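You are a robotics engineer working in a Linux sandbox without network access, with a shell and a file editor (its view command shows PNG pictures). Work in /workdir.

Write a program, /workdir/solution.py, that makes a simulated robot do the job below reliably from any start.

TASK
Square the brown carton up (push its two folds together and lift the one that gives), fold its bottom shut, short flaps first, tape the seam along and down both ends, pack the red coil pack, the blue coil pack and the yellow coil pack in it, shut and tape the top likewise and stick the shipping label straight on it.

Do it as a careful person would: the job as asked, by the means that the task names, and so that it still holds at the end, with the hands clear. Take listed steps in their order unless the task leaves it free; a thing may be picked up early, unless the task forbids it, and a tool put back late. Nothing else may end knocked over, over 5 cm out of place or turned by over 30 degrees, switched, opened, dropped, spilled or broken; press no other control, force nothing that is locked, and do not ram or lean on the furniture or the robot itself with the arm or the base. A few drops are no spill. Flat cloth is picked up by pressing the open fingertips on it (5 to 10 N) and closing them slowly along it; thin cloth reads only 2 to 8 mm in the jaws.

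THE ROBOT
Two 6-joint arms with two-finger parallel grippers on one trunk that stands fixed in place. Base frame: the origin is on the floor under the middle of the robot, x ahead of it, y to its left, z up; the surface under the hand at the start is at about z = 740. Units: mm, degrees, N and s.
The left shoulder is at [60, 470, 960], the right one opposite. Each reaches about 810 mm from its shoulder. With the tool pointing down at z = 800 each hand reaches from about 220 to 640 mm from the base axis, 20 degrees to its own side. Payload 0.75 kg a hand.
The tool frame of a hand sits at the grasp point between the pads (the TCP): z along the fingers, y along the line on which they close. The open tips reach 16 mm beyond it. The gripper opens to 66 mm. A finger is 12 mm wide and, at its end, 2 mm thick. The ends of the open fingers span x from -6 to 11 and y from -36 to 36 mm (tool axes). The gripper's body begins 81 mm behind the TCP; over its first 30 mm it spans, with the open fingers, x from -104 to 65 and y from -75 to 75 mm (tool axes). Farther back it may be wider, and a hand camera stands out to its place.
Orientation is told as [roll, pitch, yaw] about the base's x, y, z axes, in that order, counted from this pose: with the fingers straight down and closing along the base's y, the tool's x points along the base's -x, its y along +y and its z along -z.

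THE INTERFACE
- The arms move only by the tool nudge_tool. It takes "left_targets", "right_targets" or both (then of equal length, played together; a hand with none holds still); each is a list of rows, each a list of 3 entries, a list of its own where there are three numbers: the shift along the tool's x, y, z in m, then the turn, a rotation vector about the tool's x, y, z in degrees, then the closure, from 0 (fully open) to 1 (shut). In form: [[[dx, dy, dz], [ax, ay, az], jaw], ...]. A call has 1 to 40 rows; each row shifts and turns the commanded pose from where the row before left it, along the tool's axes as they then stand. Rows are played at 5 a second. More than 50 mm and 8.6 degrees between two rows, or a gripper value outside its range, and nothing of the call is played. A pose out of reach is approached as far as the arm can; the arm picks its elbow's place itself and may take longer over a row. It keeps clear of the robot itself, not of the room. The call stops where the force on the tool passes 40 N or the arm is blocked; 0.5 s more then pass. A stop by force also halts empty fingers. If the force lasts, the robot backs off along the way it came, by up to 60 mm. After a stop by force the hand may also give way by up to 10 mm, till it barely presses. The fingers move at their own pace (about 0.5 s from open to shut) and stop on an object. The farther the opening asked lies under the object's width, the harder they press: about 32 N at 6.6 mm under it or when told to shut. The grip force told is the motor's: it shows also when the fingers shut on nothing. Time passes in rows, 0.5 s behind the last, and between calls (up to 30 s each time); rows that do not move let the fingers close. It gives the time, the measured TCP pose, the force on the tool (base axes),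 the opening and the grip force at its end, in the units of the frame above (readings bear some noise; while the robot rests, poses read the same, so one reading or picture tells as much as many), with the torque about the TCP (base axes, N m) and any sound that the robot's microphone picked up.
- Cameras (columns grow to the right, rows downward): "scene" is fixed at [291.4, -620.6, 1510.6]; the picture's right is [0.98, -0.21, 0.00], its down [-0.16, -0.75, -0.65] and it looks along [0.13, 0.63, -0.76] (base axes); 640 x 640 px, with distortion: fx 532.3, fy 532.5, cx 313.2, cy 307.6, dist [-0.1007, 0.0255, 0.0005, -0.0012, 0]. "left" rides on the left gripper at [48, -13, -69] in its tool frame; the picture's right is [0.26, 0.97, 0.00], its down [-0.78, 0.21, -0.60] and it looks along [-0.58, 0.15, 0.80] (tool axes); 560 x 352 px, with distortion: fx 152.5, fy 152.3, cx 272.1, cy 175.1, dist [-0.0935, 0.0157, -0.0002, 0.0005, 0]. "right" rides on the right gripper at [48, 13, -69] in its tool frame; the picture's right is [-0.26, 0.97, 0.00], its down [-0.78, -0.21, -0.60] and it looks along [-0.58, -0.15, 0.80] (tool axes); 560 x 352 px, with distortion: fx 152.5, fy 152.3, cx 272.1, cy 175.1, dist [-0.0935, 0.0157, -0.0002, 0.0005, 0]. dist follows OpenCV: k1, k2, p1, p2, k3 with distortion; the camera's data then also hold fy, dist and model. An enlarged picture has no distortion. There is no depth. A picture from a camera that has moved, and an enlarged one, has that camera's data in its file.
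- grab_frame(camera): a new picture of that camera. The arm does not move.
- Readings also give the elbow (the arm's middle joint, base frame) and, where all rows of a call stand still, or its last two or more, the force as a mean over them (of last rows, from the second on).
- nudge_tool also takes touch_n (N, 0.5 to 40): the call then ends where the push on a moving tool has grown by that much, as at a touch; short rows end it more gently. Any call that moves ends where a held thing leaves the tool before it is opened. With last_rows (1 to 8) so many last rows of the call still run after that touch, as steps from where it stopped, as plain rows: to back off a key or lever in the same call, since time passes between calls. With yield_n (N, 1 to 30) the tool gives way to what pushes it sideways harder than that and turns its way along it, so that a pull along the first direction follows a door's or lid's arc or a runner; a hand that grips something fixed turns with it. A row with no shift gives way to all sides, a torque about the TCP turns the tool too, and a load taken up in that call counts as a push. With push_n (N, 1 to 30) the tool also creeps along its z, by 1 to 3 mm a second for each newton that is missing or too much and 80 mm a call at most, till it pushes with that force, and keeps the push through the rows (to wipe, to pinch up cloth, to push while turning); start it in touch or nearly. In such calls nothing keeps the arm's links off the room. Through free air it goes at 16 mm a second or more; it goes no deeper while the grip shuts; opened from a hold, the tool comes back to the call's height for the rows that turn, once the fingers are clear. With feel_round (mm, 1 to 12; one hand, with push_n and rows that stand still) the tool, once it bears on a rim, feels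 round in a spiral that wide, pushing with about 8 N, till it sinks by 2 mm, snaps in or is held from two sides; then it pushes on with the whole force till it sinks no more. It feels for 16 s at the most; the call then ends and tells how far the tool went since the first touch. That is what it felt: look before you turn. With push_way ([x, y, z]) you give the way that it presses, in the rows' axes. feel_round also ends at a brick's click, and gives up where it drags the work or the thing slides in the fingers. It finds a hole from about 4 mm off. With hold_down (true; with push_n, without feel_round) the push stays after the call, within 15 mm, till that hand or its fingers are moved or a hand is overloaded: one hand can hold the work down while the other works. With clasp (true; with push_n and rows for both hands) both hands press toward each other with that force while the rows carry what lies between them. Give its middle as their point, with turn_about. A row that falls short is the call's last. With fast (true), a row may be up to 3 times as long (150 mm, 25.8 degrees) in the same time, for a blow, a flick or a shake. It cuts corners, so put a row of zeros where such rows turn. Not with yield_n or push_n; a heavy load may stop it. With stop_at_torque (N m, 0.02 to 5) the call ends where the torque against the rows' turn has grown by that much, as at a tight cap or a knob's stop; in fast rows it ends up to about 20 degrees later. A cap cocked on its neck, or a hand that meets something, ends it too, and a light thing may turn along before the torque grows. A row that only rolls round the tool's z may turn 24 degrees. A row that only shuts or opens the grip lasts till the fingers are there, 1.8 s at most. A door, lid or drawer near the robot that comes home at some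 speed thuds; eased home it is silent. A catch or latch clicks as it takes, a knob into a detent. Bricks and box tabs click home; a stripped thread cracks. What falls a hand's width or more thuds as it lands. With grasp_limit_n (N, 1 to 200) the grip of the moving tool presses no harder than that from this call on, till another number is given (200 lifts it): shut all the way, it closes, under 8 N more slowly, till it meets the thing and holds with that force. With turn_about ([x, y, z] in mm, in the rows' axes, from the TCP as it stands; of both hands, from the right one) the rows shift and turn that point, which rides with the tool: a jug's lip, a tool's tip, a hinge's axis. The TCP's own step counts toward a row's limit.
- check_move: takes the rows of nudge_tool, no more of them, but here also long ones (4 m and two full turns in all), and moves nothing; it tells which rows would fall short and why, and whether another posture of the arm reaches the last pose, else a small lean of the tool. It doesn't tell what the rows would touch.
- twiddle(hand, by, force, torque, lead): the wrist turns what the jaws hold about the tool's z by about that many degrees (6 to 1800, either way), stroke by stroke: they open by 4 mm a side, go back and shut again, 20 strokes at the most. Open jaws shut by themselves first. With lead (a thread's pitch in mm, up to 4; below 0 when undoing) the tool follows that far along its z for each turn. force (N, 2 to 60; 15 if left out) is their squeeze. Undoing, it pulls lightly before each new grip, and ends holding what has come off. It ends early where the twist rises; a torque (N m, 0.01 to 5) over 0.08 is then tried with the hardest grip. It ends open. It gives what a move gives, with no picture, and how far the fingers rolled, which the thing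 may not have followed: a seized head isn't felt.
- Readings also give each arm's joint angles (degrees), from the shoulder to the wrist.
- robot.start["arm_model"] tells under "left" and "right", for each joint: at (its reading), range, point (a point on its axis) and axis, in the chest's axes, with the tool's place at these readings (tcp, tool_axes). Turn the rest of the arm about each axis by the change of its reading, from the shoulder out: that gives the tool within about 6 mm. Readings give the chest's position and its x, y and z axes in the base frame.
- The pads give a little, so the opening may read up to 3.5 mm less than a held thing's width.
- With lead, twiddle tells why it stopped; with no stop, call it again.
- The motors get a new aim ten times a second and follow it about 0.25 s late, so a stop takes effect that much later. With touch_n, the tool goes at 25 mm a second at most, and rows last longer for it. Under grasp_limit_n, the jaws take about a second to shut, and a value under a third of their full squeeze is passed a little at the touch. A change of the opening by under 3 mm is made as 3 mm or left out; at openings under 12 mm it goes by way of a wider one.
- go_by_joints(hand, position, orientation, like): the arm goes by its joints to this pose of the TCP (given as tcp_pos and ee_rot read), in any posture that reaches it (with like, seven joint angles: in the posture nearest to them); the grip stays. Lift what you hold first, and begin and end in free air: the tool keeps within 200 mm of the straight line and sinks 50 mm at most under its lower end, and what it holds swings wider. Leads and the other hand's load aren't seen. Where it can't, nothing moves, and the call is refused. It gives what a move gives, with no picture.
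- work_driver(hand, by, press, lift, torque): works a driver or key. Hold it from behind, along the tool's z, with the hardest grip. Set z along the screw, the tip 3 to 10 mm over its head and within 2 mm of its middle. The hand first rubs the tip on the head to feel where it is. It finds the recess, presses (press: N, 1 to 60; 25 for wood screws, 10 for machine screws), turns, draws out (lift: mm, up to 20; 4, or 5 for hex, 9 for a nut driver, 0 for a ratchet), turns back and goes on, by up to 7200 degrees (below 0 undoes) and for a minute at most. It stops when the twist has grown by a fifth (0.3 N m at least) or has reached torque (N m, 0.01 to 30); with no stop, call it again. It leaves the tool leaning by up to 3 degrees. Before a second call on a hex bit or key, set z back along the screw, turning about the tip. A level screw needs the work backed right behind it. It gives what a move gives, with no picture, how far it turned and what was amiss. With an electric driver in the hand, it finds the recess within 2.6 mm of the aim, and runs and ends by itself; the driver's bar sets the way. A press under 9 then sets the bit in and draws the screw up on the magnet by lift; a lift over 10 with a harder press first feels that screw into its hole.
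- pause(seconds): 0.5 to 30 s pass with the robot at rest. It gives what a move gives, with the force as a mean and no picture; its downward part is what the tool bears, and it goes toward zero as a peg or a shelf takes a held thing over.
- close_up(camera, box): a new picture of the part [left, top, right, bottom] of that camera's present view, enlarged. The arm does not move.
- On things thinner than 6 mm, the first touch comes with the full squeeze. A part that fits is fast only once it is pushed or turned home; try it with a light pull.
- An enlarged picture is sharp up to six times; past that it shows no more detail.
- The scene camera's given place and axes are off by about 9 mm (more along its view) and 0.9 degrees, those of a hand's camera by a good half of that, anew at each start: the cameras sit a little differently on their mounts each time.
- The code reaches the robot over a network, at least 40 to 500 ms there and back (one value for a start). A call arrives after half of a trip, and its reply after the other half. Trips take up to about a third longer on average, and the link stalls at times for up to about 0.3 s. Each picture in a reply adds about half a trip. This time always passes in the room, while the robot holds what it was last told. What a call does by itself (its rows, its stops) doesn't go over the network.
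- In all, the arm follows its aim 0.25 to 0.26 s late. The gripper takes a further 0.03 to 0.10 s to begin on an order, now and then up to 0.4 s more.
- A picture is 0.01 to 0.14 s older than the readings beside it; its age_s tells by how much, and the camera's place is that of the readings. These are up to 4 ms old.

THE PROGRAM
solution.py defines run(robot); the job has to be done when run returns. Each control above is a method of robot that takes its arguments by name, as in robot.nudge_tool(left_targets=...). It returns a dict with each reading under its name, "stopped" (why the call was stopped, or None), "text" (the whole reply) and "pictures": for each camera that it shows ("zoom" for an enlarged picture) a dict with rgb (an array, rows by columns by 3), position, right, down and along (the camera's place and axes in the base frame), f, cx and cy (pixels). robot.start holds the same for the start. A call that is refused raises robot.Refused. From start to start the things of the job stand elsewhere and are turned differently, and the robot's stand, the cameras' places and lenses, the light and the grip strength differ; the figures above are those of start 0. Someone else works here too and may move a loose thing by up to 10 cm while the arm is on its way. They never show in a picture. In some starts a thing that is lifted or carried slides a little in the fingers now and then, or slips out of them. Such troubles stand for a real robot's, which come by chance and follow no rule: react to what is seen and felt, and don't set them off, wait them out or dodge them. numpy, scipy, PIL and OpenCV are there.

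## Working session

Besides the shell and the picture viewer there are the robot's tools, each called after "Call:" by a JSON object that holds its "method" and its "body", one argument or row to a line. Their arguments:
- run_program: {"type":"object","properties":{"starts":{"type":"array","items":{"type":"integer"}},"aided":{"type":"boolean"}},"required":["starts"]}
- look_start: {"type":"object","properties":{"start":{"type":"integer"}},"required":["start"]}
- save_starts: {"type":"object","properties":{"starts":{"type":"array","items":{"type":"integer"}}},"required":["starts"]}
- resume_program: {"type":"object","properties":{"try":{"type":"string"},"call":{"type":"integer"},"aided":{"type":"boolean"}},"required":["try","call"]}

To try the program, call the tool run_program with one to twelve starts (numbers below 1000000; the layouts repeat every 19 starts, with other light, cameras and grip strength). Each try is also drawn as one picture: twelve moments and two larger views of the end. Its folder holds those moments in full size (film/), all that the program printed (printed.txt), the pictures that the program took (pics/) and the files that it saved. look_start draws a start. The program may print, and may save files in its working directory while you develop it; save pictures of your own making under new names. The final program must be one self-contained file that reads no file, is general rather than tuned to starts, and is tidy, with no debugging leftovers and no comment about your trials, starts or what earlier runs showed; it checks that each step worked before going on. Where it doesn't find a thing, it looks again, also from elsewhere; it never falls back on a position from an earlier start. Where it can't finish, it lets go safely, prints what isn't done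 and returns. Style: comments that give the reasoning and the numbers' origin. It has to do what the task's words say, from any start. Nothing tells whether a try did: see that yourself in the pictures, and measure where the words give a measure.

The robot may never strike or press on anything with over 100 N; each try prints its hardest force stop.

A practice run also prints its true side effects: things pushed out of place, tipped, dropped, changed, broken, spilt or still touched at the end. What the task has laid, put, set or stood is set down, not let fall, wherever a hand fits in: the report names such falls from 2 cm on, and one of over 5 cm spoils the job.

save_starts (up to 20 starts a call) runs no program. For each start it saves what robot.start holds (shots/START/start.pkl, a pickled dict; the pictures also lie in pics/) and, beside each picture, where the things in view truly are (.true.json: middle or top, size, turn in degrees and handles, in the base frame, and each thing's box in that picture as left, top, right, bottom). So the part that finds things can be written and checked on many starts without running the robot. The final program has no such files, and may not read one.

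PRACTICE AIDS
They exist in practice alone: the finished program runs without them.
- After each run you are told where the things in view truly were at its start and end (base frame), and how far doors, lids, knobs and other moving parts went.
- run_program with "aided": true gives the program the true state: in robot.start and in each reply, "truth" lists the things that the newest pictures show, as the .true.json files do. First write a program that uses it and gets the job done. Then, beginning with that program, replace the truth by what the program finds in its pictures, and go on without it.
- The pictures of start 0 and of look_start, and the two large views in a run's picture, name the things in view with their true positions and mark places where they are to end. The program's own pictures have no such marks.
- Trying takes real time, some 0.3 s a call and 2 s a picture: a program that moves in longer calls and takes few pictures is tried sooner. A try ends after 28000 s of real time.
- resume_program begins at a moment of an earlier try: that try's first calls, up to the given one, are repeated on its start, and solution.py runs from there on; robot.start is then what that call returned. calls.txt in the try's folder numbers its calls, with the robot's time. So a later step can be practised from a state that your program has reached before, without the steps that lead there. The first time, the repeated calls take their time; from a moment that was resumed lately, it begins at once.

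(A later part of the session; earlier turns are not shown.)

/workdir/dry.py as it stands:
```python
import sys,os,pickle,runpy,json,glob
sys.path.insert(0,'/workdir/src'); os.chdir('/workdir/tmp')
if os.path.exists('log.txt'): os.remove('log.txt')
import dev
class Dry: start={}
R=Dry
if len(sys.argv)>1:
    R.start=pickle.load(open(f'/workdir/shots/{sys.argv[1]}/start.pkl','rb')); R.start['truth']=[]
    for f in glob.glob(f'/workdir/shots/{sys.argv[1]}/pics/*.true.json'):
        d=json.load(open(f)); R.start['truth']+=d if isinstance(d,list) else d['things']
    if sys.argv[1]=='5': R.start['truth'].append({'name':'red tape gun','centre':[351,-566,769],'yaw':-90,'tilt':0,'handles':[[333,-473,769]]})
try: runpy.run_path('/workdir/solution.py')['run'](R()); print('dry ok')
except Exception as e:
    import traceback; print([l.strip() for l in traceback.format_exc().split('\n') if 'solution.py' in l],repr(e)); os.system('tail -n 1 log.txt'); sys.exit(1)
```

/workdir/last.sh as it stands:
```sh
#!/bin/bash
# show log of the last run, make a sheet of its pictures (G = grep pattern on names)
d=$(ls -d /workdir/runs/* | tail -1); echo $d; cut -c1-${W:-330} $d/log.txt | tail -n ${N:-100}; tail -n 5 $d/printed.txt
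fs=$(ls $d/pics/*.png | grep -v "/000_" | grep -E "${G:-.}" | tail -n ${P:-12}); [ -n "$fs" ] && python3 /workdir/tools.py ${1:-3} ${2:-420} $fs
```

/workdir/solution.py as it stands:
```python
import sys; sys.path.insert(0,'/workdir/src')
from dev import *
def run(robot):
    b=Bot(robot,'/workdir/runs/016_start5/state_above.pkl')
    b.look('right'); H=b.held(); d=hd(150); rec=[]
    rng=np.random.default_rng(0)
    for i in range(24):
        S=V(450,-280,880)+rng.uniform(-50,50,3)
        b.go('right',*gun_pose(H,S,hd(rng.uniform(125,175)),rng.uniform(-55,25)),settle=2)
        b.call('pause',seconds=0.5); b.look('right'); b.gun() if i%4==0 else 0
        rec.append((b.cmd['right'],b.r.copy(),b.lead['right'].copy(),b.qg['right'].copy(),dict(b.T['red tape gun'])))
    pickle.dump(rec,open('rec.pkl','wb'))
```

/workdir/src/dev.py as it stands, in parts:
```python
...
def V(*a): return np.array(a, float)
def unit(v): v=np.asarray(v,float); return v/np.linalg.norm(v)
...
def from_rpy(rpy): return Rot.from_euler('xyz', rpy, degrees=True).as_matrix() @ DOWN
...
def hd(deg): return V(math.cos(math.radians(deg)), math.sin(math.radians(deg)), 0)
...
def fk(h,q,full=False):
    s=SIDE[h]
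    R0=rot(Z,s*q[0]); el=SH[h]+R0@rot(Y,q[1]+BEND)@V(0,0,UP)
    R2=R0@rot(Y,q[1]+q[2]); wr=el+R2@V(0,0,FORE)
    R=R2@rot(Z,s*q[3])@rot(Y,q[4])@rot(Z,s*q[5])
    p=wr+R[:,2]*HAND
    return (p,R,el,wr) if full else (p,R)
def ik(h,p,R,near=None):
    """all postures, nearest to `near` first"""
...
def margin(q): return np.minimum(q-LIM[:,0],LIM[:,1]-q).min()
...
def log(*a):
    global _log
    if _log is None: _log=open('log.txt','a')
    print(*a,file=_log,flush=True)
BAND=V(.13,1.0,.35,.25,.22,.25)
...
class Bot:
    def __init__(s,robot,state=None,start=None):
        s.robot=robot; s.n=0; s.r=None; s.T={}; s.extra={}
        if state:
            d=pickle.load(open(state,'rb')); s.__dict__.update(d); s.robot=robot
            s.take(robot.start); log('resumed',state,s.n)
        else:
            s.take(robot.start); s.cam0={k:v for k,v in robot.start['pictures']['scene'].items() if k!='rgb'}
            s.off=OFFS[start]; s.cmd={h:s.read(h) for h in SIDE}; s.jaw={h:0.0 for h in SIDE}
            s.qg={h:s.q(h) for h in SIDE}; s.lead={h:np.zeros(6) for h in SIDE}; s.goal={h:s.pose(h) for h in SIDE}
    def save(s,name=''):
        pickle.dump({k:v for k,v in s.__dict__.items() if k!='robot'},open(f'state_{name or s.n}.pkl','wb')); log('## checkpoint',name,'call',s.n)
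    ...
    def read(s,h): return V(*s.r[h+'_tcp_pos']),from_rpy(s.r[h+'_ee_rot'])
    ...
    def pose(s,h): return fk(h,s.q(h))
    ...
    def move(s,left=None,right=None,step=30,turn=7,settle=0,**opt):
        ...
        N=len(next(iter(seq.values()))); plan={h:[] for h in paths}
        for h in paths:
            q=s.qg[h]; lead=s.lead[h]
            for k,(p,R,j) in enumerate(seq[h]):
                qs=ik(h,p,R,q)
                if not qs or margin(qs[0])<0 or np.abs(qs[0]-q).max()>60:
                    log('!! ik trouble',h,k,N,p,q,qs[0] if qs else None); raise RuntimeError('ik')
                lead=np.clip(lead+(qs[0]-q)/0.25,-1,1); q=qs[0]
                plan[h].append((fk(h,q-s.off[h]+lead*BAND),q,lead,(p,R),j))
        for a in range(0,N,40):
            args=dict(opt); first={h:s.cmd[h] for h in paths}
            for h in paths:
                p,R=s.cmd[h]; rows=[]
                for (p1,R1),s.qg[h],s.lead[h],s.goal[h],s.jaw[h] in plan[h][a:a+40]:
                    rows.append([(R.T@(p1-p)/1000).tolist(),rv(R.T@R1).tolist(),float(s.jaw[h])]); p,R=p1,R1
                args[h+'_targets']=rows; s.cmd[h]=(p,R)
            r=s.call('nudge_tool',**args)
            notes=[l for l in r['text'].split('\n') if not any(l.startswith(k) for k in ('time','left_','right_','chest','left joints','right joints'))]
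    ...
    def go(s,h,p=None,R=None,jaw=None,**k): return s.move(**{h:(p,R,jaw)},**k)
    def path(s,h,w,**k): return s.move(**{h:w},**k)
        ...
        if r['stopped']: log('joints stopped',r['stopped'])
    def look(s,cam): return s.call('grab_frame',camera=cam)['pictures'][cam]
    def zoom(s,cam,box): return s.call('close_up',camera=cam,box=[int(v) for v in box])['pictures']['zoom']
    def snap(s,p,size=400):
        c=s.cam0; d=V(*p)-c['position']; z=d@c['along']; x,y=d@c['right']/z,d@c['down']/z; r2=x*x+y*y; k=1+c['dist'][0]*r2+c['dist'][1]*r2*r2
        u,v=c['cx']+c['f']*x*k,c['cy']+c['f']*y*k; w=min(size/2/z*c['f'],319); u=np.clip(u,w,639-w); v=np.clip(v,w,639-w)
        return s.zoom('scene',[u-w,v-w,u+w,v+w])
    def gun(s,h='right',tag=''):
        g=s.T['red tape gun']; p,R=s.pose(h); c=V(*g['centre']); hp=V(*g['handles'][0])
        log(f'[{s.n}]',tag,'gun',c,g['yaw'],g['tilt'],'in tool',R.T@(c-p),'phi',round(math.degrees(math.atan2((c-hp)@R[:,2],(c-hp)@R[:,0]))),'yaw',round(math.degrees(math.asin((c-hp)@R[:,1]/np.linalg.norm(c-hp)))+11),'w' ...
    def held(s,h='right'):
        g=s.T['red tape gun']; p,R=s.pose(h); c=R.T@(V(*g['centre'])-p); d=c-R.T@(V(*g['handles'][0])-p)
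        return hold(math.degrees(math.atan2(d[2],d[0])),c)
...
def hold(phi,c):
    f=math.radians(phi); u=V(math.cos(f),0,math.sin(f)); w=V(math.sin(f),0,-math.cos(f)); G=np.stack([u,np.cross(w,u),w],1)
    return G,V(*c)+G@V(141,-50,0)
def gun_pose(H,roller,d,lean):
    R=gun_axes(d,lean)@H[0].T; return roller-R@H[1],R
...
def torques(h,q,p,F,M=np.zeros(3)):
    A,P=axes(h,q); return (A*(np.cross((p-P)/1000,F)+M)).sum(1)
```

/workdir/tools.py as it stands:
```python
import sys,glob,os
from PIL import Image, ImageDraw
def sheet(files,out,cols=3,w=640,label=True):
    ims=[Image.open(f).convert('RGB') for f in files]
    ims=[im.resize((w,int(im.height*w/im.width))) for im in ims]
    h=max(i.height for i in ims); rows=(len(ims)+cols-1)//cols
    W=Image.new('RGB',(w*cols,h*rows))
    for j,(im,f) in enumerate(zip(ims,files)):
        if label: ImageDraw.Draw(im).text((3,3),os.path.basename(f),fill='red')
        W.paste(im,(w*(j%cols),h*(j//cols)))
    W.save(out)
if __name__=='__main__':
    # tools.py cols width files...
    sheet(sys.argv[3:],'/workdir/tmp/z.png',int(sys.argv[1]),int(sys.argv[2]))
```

```bash
cd /workdir && P=0 ./last.sh; cat > tmp/a.py <<'E'
import sys,glob; sys.path.insert(0,'/workdir/src')
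from dev import *
np.set_printoptions(precision=3)
rec=pickle.load(open(sorted(glob.glob('runs/*/rec.pkl'))[-1],'rb')); h='right'
D=[];T=[];G=[];L=[]
for cmd,r,lead,qg,g in rec:
    p=V(*r[h+'_tcp_pos']); R=from_rpy(r[h+'_ee_rot']); q=ik(h,p,R,qg)[0]; qc=ik(h,*cmd,qg)[0]
    D.append(q-qc); T.append(torques(h,q,p,V(*r[h+'_mean force']),V(*r[h+'_torque']))); L.append(lead)
    c=V(*g['centre']); u=unit(c-V(*g['handles'][0]))
    G.append((torques(h,q,c,-Z),torques(h,q,c+u*100,-Z)-torques(h,q,c,-Z)))
D,T,G,L=map(np.array,(D,T,G,L))
for j in range(6):
    k=(T[:,j]@np.radians(D[:,j]))/(np.radians(D[:,j])@np.radians(D[:,j]))
    A=np.stack([G[:,0,j],G[:,1,j],-L[:,j]],1); x=np.linalg.lstsq(A,T[:,j],rcond=None)[0]
    print(j,'k',round(k,1),'res',np.std(T[:,j]-k*np.radians(D[:,j])).round(3),'W,Wu,fric',x,'res',np.std(T[:,j]-A@x).round(3),'dq',D[:,j].min().round(2),D[:,j].max().round(2))
E
python3 tmp/a.py
```

```text
/workdir/runs/018_start5
resumed /workdir/runs/016_start5/state_above.pkl 40
[44]  gun [ 504. -366.  947.] 136.0 88 in tool [ 44.1 -17.7  19.3] phi 41 yaw 0 w 21.8 F [14. -1. -5.] err [ -2.   -1.  -17.7]
[56]  gun [ 435. -333. 1027.] -44.0 89 in tool [ 44.9 -15.8  19.5] phi 40 yaw 1 w 21.8 F [-10.   2.  -8.] err [  1.4  -0.6 -14.8]
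[68]  gun [ 448. -293. 1022.] -43.0 88 in tool [ 44.3 -16.7  20. ] phi 41 yaw 1 w 21.8 F [-7. -6. -5.] err [  0.1  -0.8 -16.7]
!! ik trouble right 4 7 [ 385.9 -268.  1017.3] [ 35.  -21.8 137.   -6.7   7.7 -35.9] [  25.7  -20.3  136.6   54.4   14.5 -100.2]
                                                   ~~~~~~^^^^^^^^^^^^^^^^^^^^^
  File "/workdir/src/dev.py", line 116, in move
    log('!! ik trouble',h,k,N,p,q,qs[0] if qs else None); raise RuntimeError('ik')
                                                          ^^^^^^^^^^^^^^^^^^^^^^^^
RuntimeError: ikTraceback (most recent call last):
  File "/workdir/tmp/a.py", line 4, in <module>
    rec=pickle.load(open(sorted(glob.glob('runs/*/rec.pkl'))[-1],'rb')); h='right'
                         ~~~~~~~~~~~~~~~~~~~~~~~~~~~~~~~~~~~^^^^
IndexError: list index out of range
```

```bash
cd /workdir && python3 - <<'E'
s=open('solution.py').read()
s=s.replace("""        S=V(450,-280,880)+rng.uniform(-50,50,3)
        b.go('right',*gun_pose(H,S,hd(rng.uniform(125,175)),rng.uniform(-55,25)),settle=2)
""","""        while 1:
            S=V(490,-280,880)+rng.uniform(-50,50,3)
            try: b.go('right',*gun_pose(H,S,hd(rng.uniform(145,185)),rng.uniform(-55,25)),settle=2); break
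            except RuntimeError: pass
""").replace("b.gun() if i%4==0 else 0","pass")
open('solution.py','w').write(s)
E
python3 dry.py
```

```text
dry ok
```

Call:
{"method": "resume_program", "body": {
  "try": "016_start5",
  "call": 40,
  "aided": true
}}

```text
start 5: the program ran to its end; ended at 147 s after 73 calls; force stops 0; side effects: order gun is still touched; picture: runs/019_start5/film.png
truly, at the start (base frame, mm): brown carton middle [412.0, -144.0, 742.0], turned -83.0 degrees; red coil pack middle [423.0, 302.0, 766.0], turned -88.0 degrees; brown carton inside top [368.0, -150.0, 819.0], turned -83.0 degrees; blue coil pack middle [425.0, 214.0, 766.0], turned -90.0 degrees; yellow coil pack middle [426.0, 126.0, 766.0], turned -87.0 degrees; shipping label middle [619.0, -307.0, 815.0], turned -84.0 degrees; grey pack tray middle [425.0, 214.0, 747.0], turned -89.0 degrees; brown carton front bottom flap middle [324.0, -156.0, 742.0], turned to 0.0 degrees (shut 90.0, open 0.0); brown carton left bottom flap middle [324.0, -121.0, 749.0], turned to 0.0 degrees (shut 90.0, open 0.0); brown carton left wall middle [408.0, -110.0, 749.0], turned to 2.0 degrees (shut 90.0, open 0.0); brown carton back bottom flap middle [344.0, -305.0, 751.0], turned to 0.2 degrees (shut 90.0, open 0.0); brown carton back wall middle [432.0, -293.0, 751.0], turned to 178.0 degrees (shut 90.0, open 0.0); blue work shirt middle [625.0, 288.0, 784.0], its own corners (two of the hem, then the upper outer ends) [[533.0, 280.0, 743.0], [636.0, 306.0, 742.0], [545.0, 164.0, 752.0], [558.0, 347.0, 741.0]], the middle of its top edge [734.0, 257.0, 745.0], 12% lying open; brown carton right wall middle [436.0, -328.0, 744.0], turned to 2.0 degrees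 (shut 90.0, open 0.0); brown carton left top flap middle [492.0, -99.0, 749.0], turned to 0.0 degrees (shut 90.0, open 0.0); brown carton front top flap middle [501.0, -133.0, 742.0], turned to 0.0 degrees (shut 90.0, open 0.0)
truly, at the end (base frame, mm): red coil pack middle [423.0, 302.0, 766.0], turned -88.0 degrees; brown carton inside top [368.0, -150.0, 818.0], turned -83.0 degrees; blue coil pack middle [425.0, 214.0, 766.0], turned -90.0 degrees; yellow coil pack middle [426.0, 126.0, 766.0], turned -87.0 degrees; shipping label middle [619.0, -307.0, 815.0], turned -84.0 degrees; red tape gun middle [486.0, -303.0, 1045.0], turned -5.0 degrees; brown carton left top flap middle [492.0, -99.0, 748.0], turned to 0.0 degrees (shut 90.0, open 0.0); brown carton left wall middle [408.0, -110.0, 748.0], turned to 2.0 degrees (shut 90.0, open 0.0); brown carton front top flap middle [501.0, -133.0, 742.0], turned to -0.0 degrees (shut 90.0, open 0.0); brown carton left bottom flap middle [324.0, -121.0, 748.0], turned to 0.0 degrees (shut 90.0, open 0.0); brown carton front bottom flap middle [324.0, -156.0, 742.0], turned to 0.0 degrees (shut 90.0, open 0.0); brown carton back top flap middle [520.0, -282.0, 751.0], turned to 0.0 degrees (shut 90.0, open 0.0); brown carton back wall middle [432.0, -293.0, 751.0], turned to 178.0 degrees (shut 90.0, open 0.0); brown carton right top flap middle [520.0, -317.0, 744.0], turned to -0.0 degrees (shut 90.0, open 0.0); brown carton right wall middle [436.0, -328.0, 744.0], turned to 2.0 degrees (shut 90.0, open 0.0); brown carton back bottom flap middle [344.0, -305.0, 751.0], turned to 0.3 degrees (shut 90.0, open 0.0)
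truly, parts that move: brown carton front bottom flap turns from 90 (shut) to 0 (open) degrees: 0 at the start, 0 to 0 on the way, 0 at the end; brown carton left bottom flap turns from 90 (shut) to 0 (open) degrees: 0 at the start, 0 to 0 on the way, 0 at the end; brown carton left wall turns from 90 (shut) to 0 (open) degrees: 2 at the start, 2 to 2 on the way, 2 at the end; brown carton back bottom flap turns from 90 (shut) to 0 (open) degrees: 0.2 at the start, 0.2 to 0.3 on the way, 0.3 at the end; brown carton back wall turns from 90 (shut) to 0 (open) degrees: 178 at the start, 178 to 178 on the way, 178 at the end; brown carton right wall turns from 90 (shut) to 0 (open) degrees: 2 at the start, 2 to 2 on the way, 2 at the end; brown carton left top flap turns from 90 (shut) to 0 (open) degrees: 0 at the start, 0 to 0 on the way, 0 at the end; brown carton front top flap turns from 90 (shut) to 0 (open) degrees: 0 at the start, 0 to 0 on the way, -0 at the end
```

```bash
cd /workdir && python3 tmp/a.py
```

```text
0 k 91.4 res 1.712 W,Wu,fric [0.    0.    0.774] res 1.583 dq -0.41 0.37
1 k 76.9 res 1.314 W,Wu,fric [  6.308 -16.567   0.896] res 0.958 dq 0.38 2.87
2 k 219.8 res 1.799 W,Wu,fric [  5.693 -10.449   3.085] res 0.757 dq -0.19 1.65
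3 k 39.2 res 0.598 W,Wu,fric [ 6.735  1.47  -0.158] res 0.536 dq -1.16 1.01
4 k -98.5 res 2.081 W,Wu,fric [ 18.284 -41.556  -1.436] res 1.604 dq -0.5 0.89
5 k 8.0 res 0.089 W,Wu,fric [-0.168  4.396 -0.008] res 0.034 dq -0.48 1.55
```

```bash
cd /workdir && cat >> tmp/a.py <<'E'
print()
for j in range(6):
    A=np.stack([G[:,0,j]+0.25*G[:,1,j],-L[:,j]],1); x=np.linalg.lstsq(A,D[:,j],rcond=None)[0]
    print(j,'W/k (deg/m), band',x,'res',np.std(D[:,j]-A@x).round(3), 'k if W=4.5:',4.5/np.radians(x[0]+1e-9))
for sg in (1,-1):
  T=[]
  for cmd,r,lead,qg,g in rec:
    p=V(*r[h+'_tcp_pos']); R=from_rpy(r[h+'_ee_rot']); q=ik(h,p,R,qg)[0]
    T.append(torques(h,q,p,V(*r[h+'_mean force']),sg*V(*r[h+'_torque'])))
  T=np.array(T); print(sg,[np.corrcoef(T[:,j],D[:,j])[0,1].round(2) for j in range(6)])
for cmd,r,lead,qg,g in rec[:8]: print(r['right_mean force'],r['right_torque'],qg.round(0),lead)
E
python3 tmp/a.py | tail -n 17
```

```text
0 W/k (deg/m), band [0.    0.202] res 0.112 k if W=4.5: 257831007808.87042
1 W/k (deg/m), band [3.227 1.028] res 0.158 k if W=4.5: 79.90177135423835
2 W/k (deg/m), band [1.662 0.487] res 0.251 k if W=4.5: 155.17961674833407
3 W/k (deg/m), band [5.587 0.216] res 0.31 k if W=4.5: 46.15211953481865
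4 W/k (deg/m), band [2.402 0.207] res 0.193 k if W=4.5: 107.32127811028656
5 W/k (deg/m), band [11.792  0.358] res 0.358 k if W=4.5: 21.865072212537818
1 [np.float64(0.21), np.float64(0.48), np.float64(0.85), np.float64(0.4), np.float64(-0.33), np.float64(0.51)]
-1 [np.float64(0.24), np.float64(0.23), np.float64(0.86), np.float64(0.07), np.float64(-0.45), np.float64(-0.51)]
[-15.0, -0.41, -6.17] [0.1, -0.21, -0.23] [  0.  19.  88.  53.  60. -73.] [ 0.35  1.   -1.   -1.    1.    1.  ]
[1.42, 0.6, -10.48] [0.15, -0.19, -0.17] [ -0.  14.  77.  45.  67. -65.] [-1. -1. -1. -1.  1.  1.]
[12.98, 4.66, -2.49] [0.1, 0.4, 0.17] [ 26. -10. 114.  37.  31. -75.] [ 1. -1.  1. -1. -1.  1.]
[-12.3, 0.62, -8.42] [-0.12, -0.1, -0.24] [  3.   1.  97.  50.  72. -93.] [-1.  1. -1.  1.  1. -1.]
[-14.91, -4.08, -10.42] [0.23, -0.08, -0.19] [ 14.  14.  74.  46.  74. -76.] [ 1.  1. -1. -1.  1.  1.]
[16.14, 2.18, -3.86] [-0.03, 0.36, 0.24] [   7.   10.   96.   53.   61. -105.] [-1. -1.  1.  1. -1. -1.]
[11.41, 1.73, -3.67] [0.15, 0.14, -0.18] [   9.   -9.  108.   54.   63. -114.] [ 1.    -1.     1.     0.813  1.    -1.   ]
[0.61, -1.93, 1.16] [0.17, 0.42, 0.23] [ 15.  -8. 112.  47.  38. -92.] [ 1.  1.  1. -1. -1.  1.]
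```

```bash
cd /workdir
python3 - <<'E'
s=open('src/dev.py').read()
s=s.replace("s.robot=robot; s.n=0; s.r=None; s.T={}; s.extra={}","s.robot=robot; s.n=0; s.r=None; s.T={}; s.extra={}; s.load={}; s.push={}; s.pushed={}")
s=s.replace("""                plan[h].append((fk(h,q-s.off[h]+lead*BAND),q,lead,(p,R),j))
""","""                tq=np.zeros(6)
                if h in s.load: tq+=torques(h,q,p+R@s.load[h][1],Z*s.load[h][0])
                if h in s.push: F0=s.pushed.get(h,0*Z); tq+=torques(h,q,p+R@s.push[h][1],F0+(s.push[h][0]-F0)*min(1,(k+1)/min(N,5)))
                plan[h].append((fk(h,q-s.off[h]+lead*BAND+np.degrees(tq/STIFF)),q,lead,(p,R),j))
            s.pushed[h]=s.push[h][0] if h in s.push else 0*Z
""")
s=s.replace("OFFS={","STIFF=V(200,80,155,46,107,22)\nOFFS={")
s+='''
def gun_state(b):
    """true roller centre and axes from truth"""
    g=b.T['red tape gun']; p,R=b.pose('right'); G,_=b.held(); c=V(*g['centre']); d=c-V(*g['handles'][0]); G=R@G
    G=Rot.align_vectors([unit(d),G[:,2]],[unit(V(93,18,0)),Z],weights=[100,1])[0].as_matrix()
    return c+G@V(141,-50,0),G
'''
open('src/dev.py','w').write(s)
E
cat > solution.py <<'E'
import sys; sys.path.insert(0,'/workdir/src')
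from dev import *
def run(robot):
    b=Bot(robot,'/workdir/runs/016_start5/state_above.pkl')
    b.look('right'); H=b.held(); d=hd(150); b.load['right']=(4.5,H[1]+H[0]@V(-116,50,0))
    S=V(480,-325,752+12.5)
    def rep(): b.look('right'); b.gun(); r,G=gun_state(b); log('    roller',r-S,'w',G[:,2]*57.3)
    b.go('right',*gun_pose(H,S+Z*30,d,15),step=15); rep()
    b.go('right',*gun_pose(H,S,d,15),step=5); rep()
    for F in (8,16,25):
        b.push['right']=(-Z*F,H[1]); b.go('right',settle=5); rep()
    b.snap(S+Z*30,220); b.save('hard')
    for k,l in ((20,15),(60,15)):
        b.go('right',*gun_pose(H,S+d*k,d,l),step=5,turn=3); rep()
    b.snap(S+Z*30+d*30,220)
    for k,l in ((100,-20),(130,-40)):
        b.go('right',*gun_pose(H,S+d*k,d,l),step=5,turn=3); rep()
    b.snap(S+Z*30+d*60,300)
    for k,l in ((100,0),(30,0)):
        b.go('right',*gun_pose(H,S+d*k,d,l),step=5,turn=3); rep()
    b.snap(S+Z*30+d*60,300)
    log([n for n in b.T if 'carton' not in n])
E
python3 dry.py
```

```text
!! ik trouble right 4 20 [ 352.5 -234.4  955.1] [  35.8  -13.9  143.9  132.2    6.  -165.6] [ 37.5 -14.1 144.5 -27.2  -5.5  -6. ]
["try: runpy.run_path('/workdir/solution.py')['run'](R()); print('dry ok')", 'File "/workdir/solution.py", line 17, in run'] RuntimeError('ik')
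```

```bash
cd /workdir && sed -i 's/((100,-20),(130,-40))/((70,-10),(90,-25))/; s/((100,0),(30,0))/((90,0),(30,0))/' solution.py; python3 dry.py
```

```text
dry ok
```

Call:
{"method": "resume_program", "body": {
  "try": "016_start5",
  "call": 40,
  "aided": true
}}

```text
start 5: the program ran to its end; ended at 94 s after 27 calls; force stops 0; side effects: order gun is still touched; picture: runs/020_start5/film.png
truly, at the start (base frame, mm): brown carton middle [412.0, -144.0, 742.0], turned -83.0 degrees; red coil pack middle [423.0, 302.0, 766.0], turned -88.0 degrees; brown carton inside top [368.0, -150.0, 819.0], turned -83.0 degrees; blue coil pack middle [425.0, 214.0, 766.0], turned -90.0 degrees; yellow coil pack middle [426.0, 126.0, 766.0], turned -87.0 degrees; shipping label middle [619.0, -307.0, 815.0], turned -84.0 degrees; grey pack tray middle [425.0, 214.0, 747.0], turned -89.0 degrees; brown carton front bottom flap middle [324.0, -156.0, 742.0], turned to 0.0 degrees (shut 90.0, open 0.0); brown carton left bottom flap middle [324.0, -121.0, 749.0], turned to 0.0 degrees (shut 90.0, open 0.0); brown carton left wall middle [408.0, -110.0, 749.0], turned to 2.0 degrees (shut 90.0, open 0.0); brown carton back bottom flap middle [344.0, -305.0, 751.0], turned to 0.2 degrees (shut 90.0, open 0.0); brown carton back wall middle [432.0, -293.0, 751.0], turned to 178.0 degrees (shut 90.0, open 0.0); blue work shirt middle [625.0, 288.0, 784.0], its own corners (two of the hem, then the upper outer ends) [[533.0, 280.0, 743.0], [636.0, 306.0, 742.0], [545.0, 164.0, 752.0], [558.0, 347.0, 741.0]], the middle of its top edge [734.0, 257.0, 745.0], 12% lying open; brown carton right wall middle [436.0, -328.0, 744.0], turned to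 2.0 degrees (shut 90.0, open 0.0); brown carton left top flap middle [492.0, -99.0, 749.0], turned to 0.0 degrees (shut 90.0, open 0.0); brown carton front top flap middle [501.0, -133.0, 742.0], turned to 0.0 degrees (shut 90.0, open 0.0)
truly, at the end (base frame, mm): brown carton middle [386.0, -140.0, 746.0], turned -69.0 degrees; red coil pack middle [423.0, 302.0, 766.0], turned -88.0 degrees; brown carton inside top [345.0, -158.0, 822.0], turned -69.0 degrees; blue coil pack middle [425.0, 214.0, 766.0], turned -90.0 degrees; yellow coil pack middle [426.0, 126.0, 766.0], turned -87.0 degrees; shipping label middle [619.0, -307.0, 815.0], turned -84.0 degrees; red tape gun middle [459.0, -361.0, 857.0], turned -125.0 degrees; brown carton left top flap middle [453.0, -77.0, 753.0], turned to -0.0 degrees (shut 90.0, open 0.0); brown carton left wall middle [373.0, -107.0, 753.0], turned to 2.0 degrees (shut 90.0, open 0.0); brown carton right wall middle [452.0, -313.0, 742.0], turned to 2.0 degrees (shut 90.0, open 0.0); brown carton back wall middle [439.0, -280.0, 749.0], turned to 178.0 degrees (shut 90.0, open 0.0); brown carton back top flap middle [522.0, -248.0, 749.0], turned to 0.0 degrees (shut 90.0, open 0.0); brown carton right bottom flap middle [372.0, -343.0, 742.0], turned to -0.0 degrees (shut 90.0, open 0.0); brown carton back bottom flap middle [356.0, -312.0, 749.0], turned to 0.4 degrees (shut 90.0, open 0.0); brown carton left bottom flap middle [294.0, -137.0, 753.0], turned to -0.0 degrees (shut 90.0, open 0.0); brown carton front bottom flap middle [303.0, -171.0, 746.0], turned to 0.0 degrees (shut 90.0, open 0.0)
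truly, parts that move: brown carton front bottom flap turns from 90 (shut) to 0 (open) degrees: 0 at the start, 0 to 0 on the way, 0 at the end; brown carton left bottom flap turns from 90 (shut) to 0 (open) degrees: 0 at the start, 0 to 0 on the way, -0 at the end; brown carton left wall turns from 90 (shut) to 0 (open) degrees: 2 at the start, 2 to 2 on the way, 2 at the end; brown carton back bottom flap turns from 90 (shut) to 0 (open) degrees: 0.2 at the start, 0.2 to 0.4 on the way, 0.4 at the end; brown carton back wall turns from 90 (shut) to 0 (open) degrees: 178 at the start, 178 to 178 on the way, 178 at the end; brown carton right wall turns from 90 (shut) to 0 (open) degrees: 2 at the start, 2 to 2 on the way, 2 at the end; brown carton left top flap turns from 90 (shut) to 0 (open) degrees: 0 at the start, 0 to 0 on the way, -0 at the end; brown carton front top flap turns from 90 (shut) to 0 (open) degrees: 0 at the start, 0 to 0.1 on the way, 0.1 at the end
```

```bash
cd /workdir && G="zoom" P=4 ./last.sh 4 400
```

```text
/workdir/runs/020_start5
resumed /workdir/runs/016_start5/state_above.pkl 40
[43]  gun [ 552. -367.  916.] 150.0 90 in tool [ 44.9 -16.5  19.9] phi 40 yaw 1 w 21.8 F [-14.   2.  -6.] err [-1.6  1.1 -1.1]
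    roller [-3.  -0.2 29. ] w [-28.6 -49.7   0.5]
[45]  gun [ 556. -364.  909.] 151.0 90 in tool [ 44.6 -15.2  18.6] phi 38 yaw 1 w 21.8 F [ 1. -2. 16.] err [ 2.9  2.4 21.1]
    roller [ 0.   4.7 23.2] w [-29.  -49.4   0.4]
[47]  gun [ 556. -364.  909.] 153.0 89 in tool [ 45.  -14.1  17.7] phi 37 yaw 2 w 22.1 F [-6. -2. 33.] err [ 3.5  2.8 20.6]
    roller [-0.4  2.7 22.8] w [-28.4 -49.7   0.8]
[49]  gun [ 531. -381.  858.] -166.0 64 in tool [47.5 -8.2  3.8] phi 18 yaw 10 w 24.2 F [2. 0. 9.] err [ -8.4  -2.9 -41.2]
    roller [-69.8 -50.9   5.4] w [-19.4 -48.4  23.7]
[51]  gun [ 517. -392.  835.] -156.0 49 in tool [46.3 -5.4 -6.4] phi 5 yaw 14 w 25.5 F [2. 1. 7.] err [-18.3  -6.8 -74.8]
    roller [-99.3 -84.8  11.5] w [-10.  -43.4  36.1]
## checkpoint hard call 52
[54]  gun [ 502. -384.  837.] -150.0 47 in tool [44.3 -6.4 -8. ] phi 3 yaw 13 w 24.7 F [17. -1. -6.] err [-19.   -7.4 -75. ]
    roller [-112.1  -87.4   12.5] w [ -8.2 -41.9  38.2]
[56]  gun [ 474. -369.  843.] -139.0 46 in tool [ 43.4 -13.1  -9. ] phi 1 yaw 5 w 22.9 F [15. -1. -5.] err [-19.1  -9.  -68.1]
    roller [-129.4  -90.6    7.9] w [ -7.4 -40.7  39.7]
[59]  gun [ 402. -329.  870.] -115.0 42 in tool [ 42.  -16.3 -10.4] phi 0 yaw 1 w 21.8 F [13.  2. -8.] err [-23.   -8.3 -66.5]
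    roller [-167.2  -76.7    9.9] w [-20.1 -32.   43.1]
[61]  gun [ 348. -308.  869.] -102.0 46 in tool [ 43.5 -16.5  -8.9] phi 3 yaw 1 w 21.8 F [13.  4. -6.] err [-20.  -19.  -65.8]
    roller [-197.5  -65.4   -1.8] w [-30.6 -27.3  40. ]
[64]  gun [ 410. -335.  862.] -122.0 44 in tool [ 44.1 -16.5  -8.2] phi 2 yaw 1 w 21.8 F [-11.  -1.  -2.] err [-23.7  -8.9 -66. ]
    roller [-169.4  -72.6    4.8] w [-15.7 -36.4  41.4]
[66]  gun [ 459. -360.  857.] -125.0 40 in tool [ 42.1 -14.6 -10.9] phi -1 yaw 2 w 21.8 F [-13.   1.   1.] err [-24.3  -5.  -73.7]
    roller [-128.2  -97.9    9.2] w [-13.4 -34.9  43.5]
['red coil pack', 'blue coil pack', 'yellow coil pack', 'shipping label', 'grey pack tray', 'blue work shirt', 'red tape gun', 'grey work shirt', 'label feeder']
```

View /workdir/tmp/z.png

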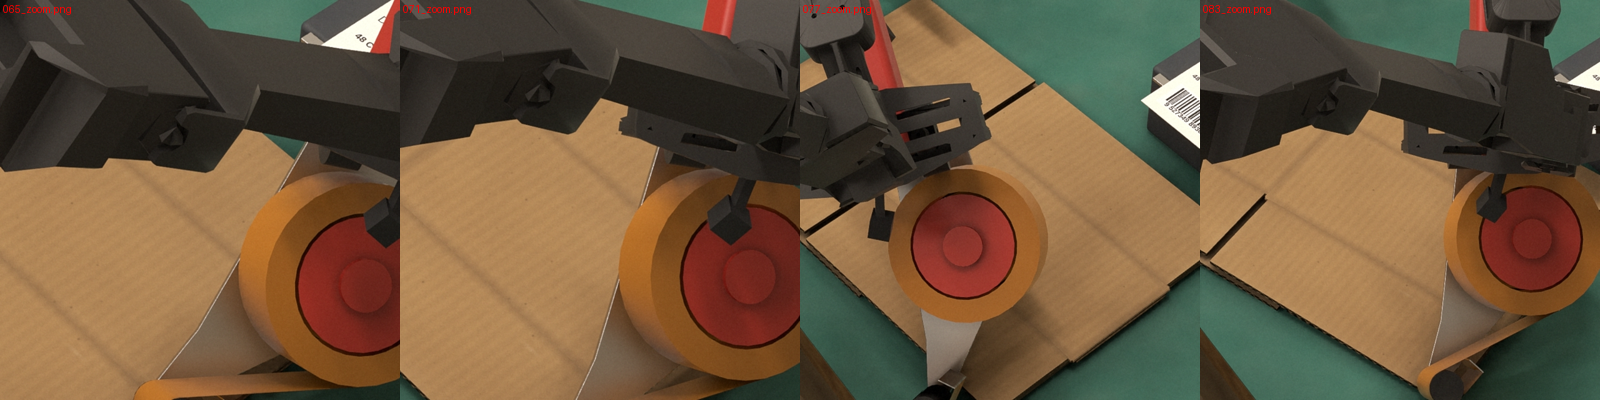

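```bash
cd /workdir && cat > solution.py <<'E'
import sys; sys.path.insert(0,'/workdir/src')
from dev import *
def run(robot):
    b=Bot(robot,'/workdir/runs/016_start5/state_above.pkl')
    b.look('right'); H=b.held(); d=hd(180); b.load['right']=(4.5,H[1]+H[0]@V(-116,50,0))
    S=V(440,-240,752+12.5)
    b.go('left',V(400,30,900))
    def rep(): b.look('right'); b.gun(); r,G=gun_state(b); log('    roller',r-S,'w',G[:,2]*57.3)
    b.go('right',*gun_pose(H,S+Z*80,d,10),step=15)
    b.go('right',*gun_pose(H,S,d,10),step=5); rep()
    for F in (5,10,15):
        b.push['right']=(-Z*F,H[1]); b.go('right',settle=5); rep()
    b.snap(S+Z*30,220); b.save('hard')
    for k,l in ((20,10),(60,10)):
        b.go('right',*gun_pose(H,S+d*k,d,l),step=5,turn=3); rep()
    b.snap(S+Z*30+d*30,220)
    for k,l in ((60,30),(60,38),(80,38)):
        b.go('right',*gun_pose(H,S+d*k,d,l),step=5,turn=3); rep()
    b.snap(S+Z*30+d*60,300)
    for k,l in ((100,0),):
        b.go('right',*gun_pose(H,S+d*k,d,l),step=5,turn=3); rep()
    b.snap(S+Z*30+d*60,300)
    log([n for n in b.T if 'carton' not in n])
E
python3 dry.py
```

```text
dry ok
```

Call:
{"method": "resume_program", "body": {
  "try": "016_start5",
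  "call": 40,
  "aided": true
}}

```text
start 5: the program ran to its end; ended at 96 s after 27 calls; force stops 0; side effects: order gun is still touched; picture: runs/021_start5/film.png
truly, at the start (base frame, mm): brown carton middle [412.0, -144.0, 742.0], turned -83.0 degrees; red coil pack middle [423.0, 302.0, 766.0], turned -88.0 degrees; brown carton inside top [368.0, -150.0, 819.0], turned -83.0 degrees; blue coil pack middle [425.0, 214.0, 766.0], turned -90.0 degrees; yellow coil pack middle [426.0, 126.0, 766.0], turned -87.0 degrees; shipping label middle [619.0, -307.0, 815.0], turned -84.0 degrees; grey pack tray middle [425.0, 214.0, 747.0], turned -89.0 degrees; brown carton front bottom flap middle [324.0, -156.0, 742.0], turned to 0.0 degrees (shut 90.0, open 0.0); brown carton left bottom flap middle [324.0, -121.0, 749.0], turned to 0.0 degrees (shut 90.0, open 0.0); brown carton left wall middle [408.0, -110.0, 749.0], turned to 2.0 degrees (shut 90.0, open 0.0); brown carton back bottom flap middle [344.0, -305.0, 751.0], turned to 0.2 degrees (shut 90.0, open 0.0); brown carton back wall middle [432.0, -293.0, 751.0], turned to 178.0 degrees (shut 90.0, open 0.0); blue work shirt middle [625.0, 288.0, 784.0], its own corners (two of the hem, then the upper outer ends) [[533.0, 280.0, 743.0], [636.0, 306.0, 742.0], [545.0, 164.0, 752.0], [558.0, 347.0, 741.0]], the middle of its top edge [734.0, 257.0, 745.0], 12% lying open; brown carton right wall middle [436.0, -328.0, 744.0], turned to 2.0 degrees (shut 90.0, open 0.0); brown carton left top flap middle [492.0, -99.0, 749.0], turned to 0.0 degrees (shut 90.0, open 0.0); brown carton front top flap middle [501.0, -133.0, 742.0], turned to 0.0 degrees (shut 90.0, open 0.0)
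truly, at the end (base frame, mm): brown carton middle [413.0, -145.0, 742.0], turned -83.0 degrees; red coil pack middle [423.0, 302.0, 766.0], turned -88.0 degrees; blue coil pack middle [425.0, 214.0, 766.0], turned -90.0 degrees; yellow coil pack middle [426.0, 126.0, 766.0], turned -87.0 degrees; shipping label middle [619.0, -307.0, 815.0], turned -84.0 degrees; red tape gun middle [380.0, -265.0, 888.0], turned -93.0 degrees; brown carton back bottom flap middle [344.0, -305.0, 751.0], turned to 0.4 degrees (shut 90.0, open 0.0); brown carton back wall middle [432.0, -293.0, 751.0], turned to 178.0 degrees (shut 90.0, open 0.0); brown carton front bottom flap middle [324.0, -156.0, 742.0], turned to 0.1 degrees (shut 90.0, open 0.0); brown carton left wall middle [408.0, -110.0, 748.0], turned to 2.0 degrees (shut 90.0, open 0.0); brown carton right bottom flap middle [352.0, -339.0, 744.0], turned to -0.0 degrees (shut 90.0, open 0.0); brown carton left bottom flap middle [324.0, -121.0, 748.0], turned to 0.0 degrees (shut 90.0, open 0.0); brown carton right wall middle [436.0, -328.0, 744.0], turned to 2.0 degrees (shut 90.0, open 0.0); brown carton left top flap middle [492.0, -99.0, 748.0], turned to 0.0 degrees (shut 90.0, open 0.0); brown carton back top flap middle [520.0, -282.0, 751.0], turned to 0.0 degrees (shut 90.0, open 0.0); grey pack tray middle [425.0, 214.0, 747.0], turned -89.0 degrees
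truly, parts that move: brown carton front bottom flap turns from 90 (shut) to 0 (open) degrees: 0 at the start, 0 to 0.1 on the way, 0.1 at the end; brown carton left bottom flap turns from 90 (shut) to 0 (open) degrees: 0 at the start, 0 to 0 on the way, 0 at the end; brown carton left wall turns from 90 (shut) to 0 (open) degrees: 2 at the start, 2 to 2 on the way, 2 at the end; brown carton back bottom flap turns from 90 (shut) to 0 (open) degrees: 0.2 at the start, 0.2 to 0.5 on the way, 0.4 at the end; brown carton back wall turns from 90 (shut) to 0 (open) degrees: 178 at the start, 178 to 178 on the way, 178 at the end; brown carton right wall turns from 90 (shut) to 0 (open) degrees: 2 at the start, 2 to 2 on the way, 2 at the end; brown carton left top flap turns from 90 (shut) to 0 (open) degrees: 0 at the start, 0 to 0 on the way, 0 at the end; brown carton front top flap turns from 90 (shut) to 0 (open) degrees: 0 at the start, 0 to 0 on the way, 0 at the end
```

```bash
cd /workdir && G="zoom" P=4 ./last.sh 4 400
```

```text
/workdir/runs/021_start5
resumed /workdir/runs/016_start5/state_above.pkl 40
[45]  gun [ 513. -237.  895.] 179.0 90 in tool [ 43.6 -15.5  21.1] phi 41 yaw 0 w 21.8 F [ 1. -1.  2.] err [-0.3  1.6  0.6]
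    roller [-1.5  3.1  0.8] w [ -0.1 -57.3  -0. ]
[47]  gun [ 511. -236.  892.] -179.0 90 in tool [ 44.2 -14.4  20.7] phi 40 yaw 2 w 21.8 F [ 5.  0. 12.] err [-0.3  2.9 -2.2]
    roller [-8.9  3.5  1. ] w [ -0.6 -57.3   0.6]
[49]  gun [ 499. -246.  875.] -160.0 78 in tool [47.5 -5.7 14.6] phi 32 yaw 11 w 24.7 F [-0.  1.  9.] err [ -2.1   0.6 -22.9]
    roller [-44.7 -26.6   4.6] w [  1.4 -56.5   9.6]
[51]  gun [ 492. -252.  866.] -155.0 72 in tool [48.2 -2.2 10.3] phi 27 yaw 15 w 26.0 F [ 4.  1. 11.] err [ -5.2  -1.2 -35.4]
    roller [-60.5 -43.1   7.9] w [  2.9 -55.3  14.9]
## checkpoint hard call 52
[54]  gun [ 473. -258.  865.] -152.0 71 in tool [48.4 -2.2  9.7] phi 26 yaw 15 w 26.0 F [15.  2.  2.] err [ -4.7  -6.  -37. ]
    roller [-79.6 -52.1   8.1] w [  3.5 -54.9  16. ]
[56]  gun [ 433. -258.  866.] -150.0 70 in tool [48.6 -2.3  9.8] phi 26 yaw 15 w 26.0 F [13.  2. -0.] err [ -5.7  -5.6 -35.8]
    roller [-117.4  -54.6    7.4] w [  4.1 -54.7  16.5]
[59]  gun [ 476. -256.  840.] -157.0 68 in tool [49.4 -1.7  8.9] phi 24 yaw 15 w 26.0 F [-18.  -2.  10.] err [ -6.4  -2.7 -33.1]
    roller [-97.9 -57.5  23.4] w [ 10.4 -54.   16.2]
[61]  gun [ 491. -253.  836.] -158.0 67 in tool [49.5 -0.4  7. ] phi 21 yaw 17 w 26.5 F [-17.  -1.  17.] err [ -4.8   1.  -23.4]
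    roller [-89.7 -55.5  43.4] w [ 13.  -53.5  16. ]
[63]  gun [ 482. -254.  839.] -154.0 67 in tool [48.1 -3.6  4.7] phi 19 yaw 13 w 25.5 F [17.  5. 11.] err [ -0.2   0.3 -18.4]
    roller [-91.6 -64.6  30. ] w [ 14.2 -52.8  17.2]
[66]  gun [ 380. -265.  888.] -93.0 53 in tool [ 42.8 -15.   -4.2] phi 7 yaw 1 w 21.8 F [14.  2. -8.] err [ -8.5  -6.7 -35.2]
    roller [-115.8 -111.7   15.1] w [  3.4 -45.5  34.6]
['red coil pack', 'blue coil pack', 'yellow coil pack', 'shipping label', 'grey pack tray', 'blue work shirt', 'red tape gun', 'grey work shirt', 'label feeder']
```

View /workdir/tmp/z.png

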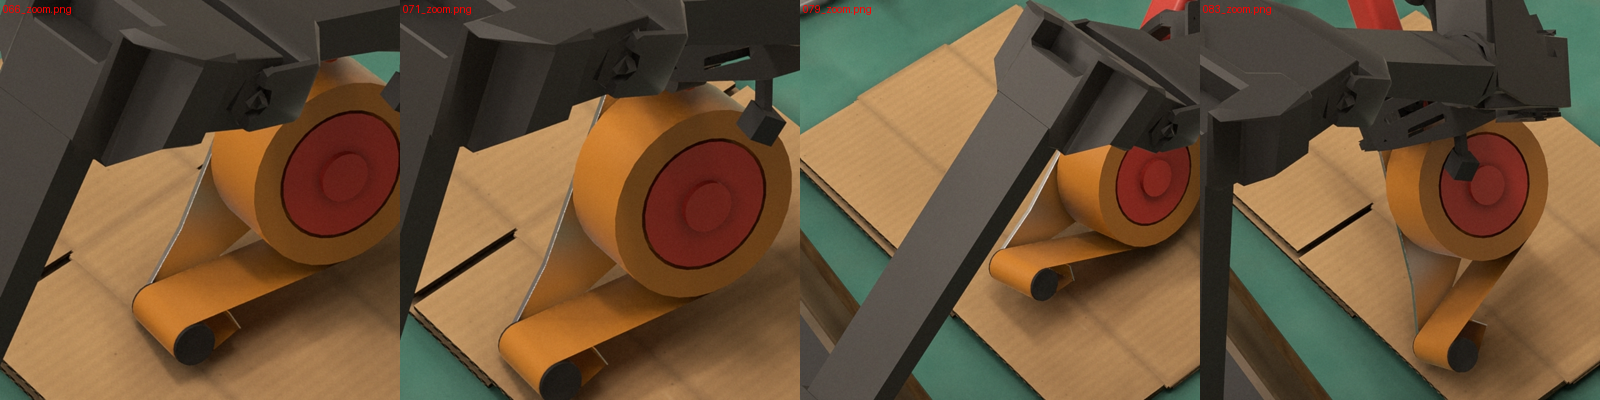

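```bash
cd /workdir
cat > solution.py <<'E'
import sys; sys.path.insert(0,'/workdir/src')
from dev import *
def run(robot):
    b=Bot(robot,'/workdir/runs/016_start5/state_above.pkl')
    b.look('right'); H=b.held(); d=hd(180); b.load['right']=(4.5,H[1]+H[0]@V(-116,50,0))
    S=V(530,-250,752+12.5)
    b.go('left',V(400,30,900))
    def rep(): b.look('right'); b.gun(); r,G=gun_state(b); log('    roller',r-S,'w',G[:,2]*57.3,b.T['brown carton back wall']['centre'])
    b.go('right',*gun_pose(H,S+Z*80,d,-20),step=15)
    b.go('right',*gun_pose(H,S+Z*20,d,-55),step=15)
    b.go('right',*gun_pose(H,S,d,-55),step=5); rep()
    for F in (4,):
        b.push['right']=(-Z*F,H[1]); b.go('right',settle=5); rep()
    b.snap(S+Z*30,220); b.save('hard')
    for k,l in ((20,-55),(60,-55)):
        b.go('right',*gun_pose(H,S+d*k,d,l),step=5,turn=3); rep()
    b.snap(S+Z*30+d*30,220)
    for k,l in ((80,-35),(120,-35)):
        b.go('right',*gun_pose(H,S+d*k,d,l),step=5,turn=3); rep()
    b.snap(S+Z*30+d*60,300)
    log([n for n in b.T if 'carton' not in n])
E
python3 dry.py
```

```text
!! ik trouble right 7 11 [ 420.4 -235.3  958.1] [  16.     1.6  129.1   94.4   38.5 -170.5] [ 16.8   1.5 133.1 103.3  38.3 178. ]
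["try: runpy.run_path('/workdir/solution.py')['run'](R()); print('dry ok')", 'File "/workdir/solution.py", line 10, in run'] RuntimeError('ik')
```

```bash
cd /workdir && sed -i 's/S=V(530,-250/S=V(545,-235/; s/-55/-48/g; s/(80,-35),(120,-35)/(70,-30),(110,-30)/; s/(60,-48)/(50,-48)/' solution.py; python3 dry.py
```

```text
!! ik trouble right 7 9 [ 434.5 -220.3  953.7] [  17.8    4.9  125.3   94.8   37.1 -169.3] [ 18.7   5.  129.3 104.1  36.9 178.8]
["try: runpy.run_path('/workdir/solution.py')['run'](R()); print('dry ok')", 'File "/workdir/solution.py", line 10, in run'] RuntimeError('ik')
```

```bash
cd /workdir && cat > tmp/a.py <<'E'
import sys; sys.path.insert(0,'/workdir/src')
from dev import *
H=hold(41,(44,-15.8,20))
for S,dd in ((V(530,-250,765),180),(V(530,-200,765),210),(V(480,-130,765),240),(V(480,-100,765),270),(V(500,-330,765),130)):
  print(dd,[ik('right',*gun_pose(H,S+hd(dd)*k,hd(dd),l))[0].round(0).tolist() if ik('right',*gun_pose(H,S+hd(dd)*k,hd(dd),l)) else None for k,l in ((0,-20),(0,-55),(60,-55))])
E
python3 tmp/a.py
```

```text
180 [[12.0, 17.0, 104.0, 64.0, 50.0, -127.0], [20.0, 10.0, 144.0, 135.0, 48.0, 138.0], [26.0, 4.0, 155.0, 145.0, 50.0, 131.0]]
210 [[13.0, 31.0, 80.0, 54.0, 77.0, -133.0], [5.0, 20.0, 125.0, 85.0, 66.0, 156.0], [0.0, 14.0, 137.0, 83.0, 68.0, 150.0]]
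240 [[22.0, 43.0, 60.0, 48.0, 98.0, -139.0], [9.0, 31.0, 103.0, 63.0, 85.0, 162.0], [2.0, 27.0, 111.0, 59.0, 88.0, 156.0]]
270 [None, [13.0, 58.0, 50.0, 52.0, 118.0, 172.0], [7.0, 55.0, 55.0, 47.0, 120.0, 165.0]]
130 [[21.0, 2.0, 126.0, 70.0, 2.0, -97.0], [53.0, 16.0, 132.0, -116.0, 50.0, 87.0], [63.0, 18.0, 128.0, -104.0, 55.0, 83.0]]
```

```bash
cd /workdir && python3 - <<'E'
s=open('src/dev.py').read()
s=s.replace("""    def look(s,cam)""","""    def jgo(s,h,p,R,like=None,speed=4,**k):
        q0=s.qg[h]; q1=[a for a in ik(h,p,R,q0 if like is None else V(*like)) if margin(a)>0][0]; n=int(np.abs(q1-q0).sum()/speed/1.5)+1
        return s.path(h,[fk(h,q0+(q1-q0)*i/n) for i in range(1,n+1)],step=45,turn=9,**k)
    def look(s,cam)""")
open('src/dev.py','w').write(s)
s=open('solution.py').read()
s=s.replace("d=hd(180)","d=hd(130)").replace("S=V(545,-235","S=V(500,-330").replace("""    b.go('right',*gun_pose(H,S+Z*80,d,-20),step=15)
    b.go('right',*gun_pose(H,S+Z*20,d,-48),step=15)
""","""    b.jgo('right',*gun_pose(H,S+Z*70,d,-55),like=(53,16,132,64,-50,-93)); rep()
""").replace("-48","-55").replace("(70,-30),(110,-30)","(70,-35),(110,-35)").replace("b.go('left',V(400,30,900))","b.go('left',V(400,200,1000))")
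open('solution.py','w').write(s)
E
python3 dry.py
```

```text
dry ok
```

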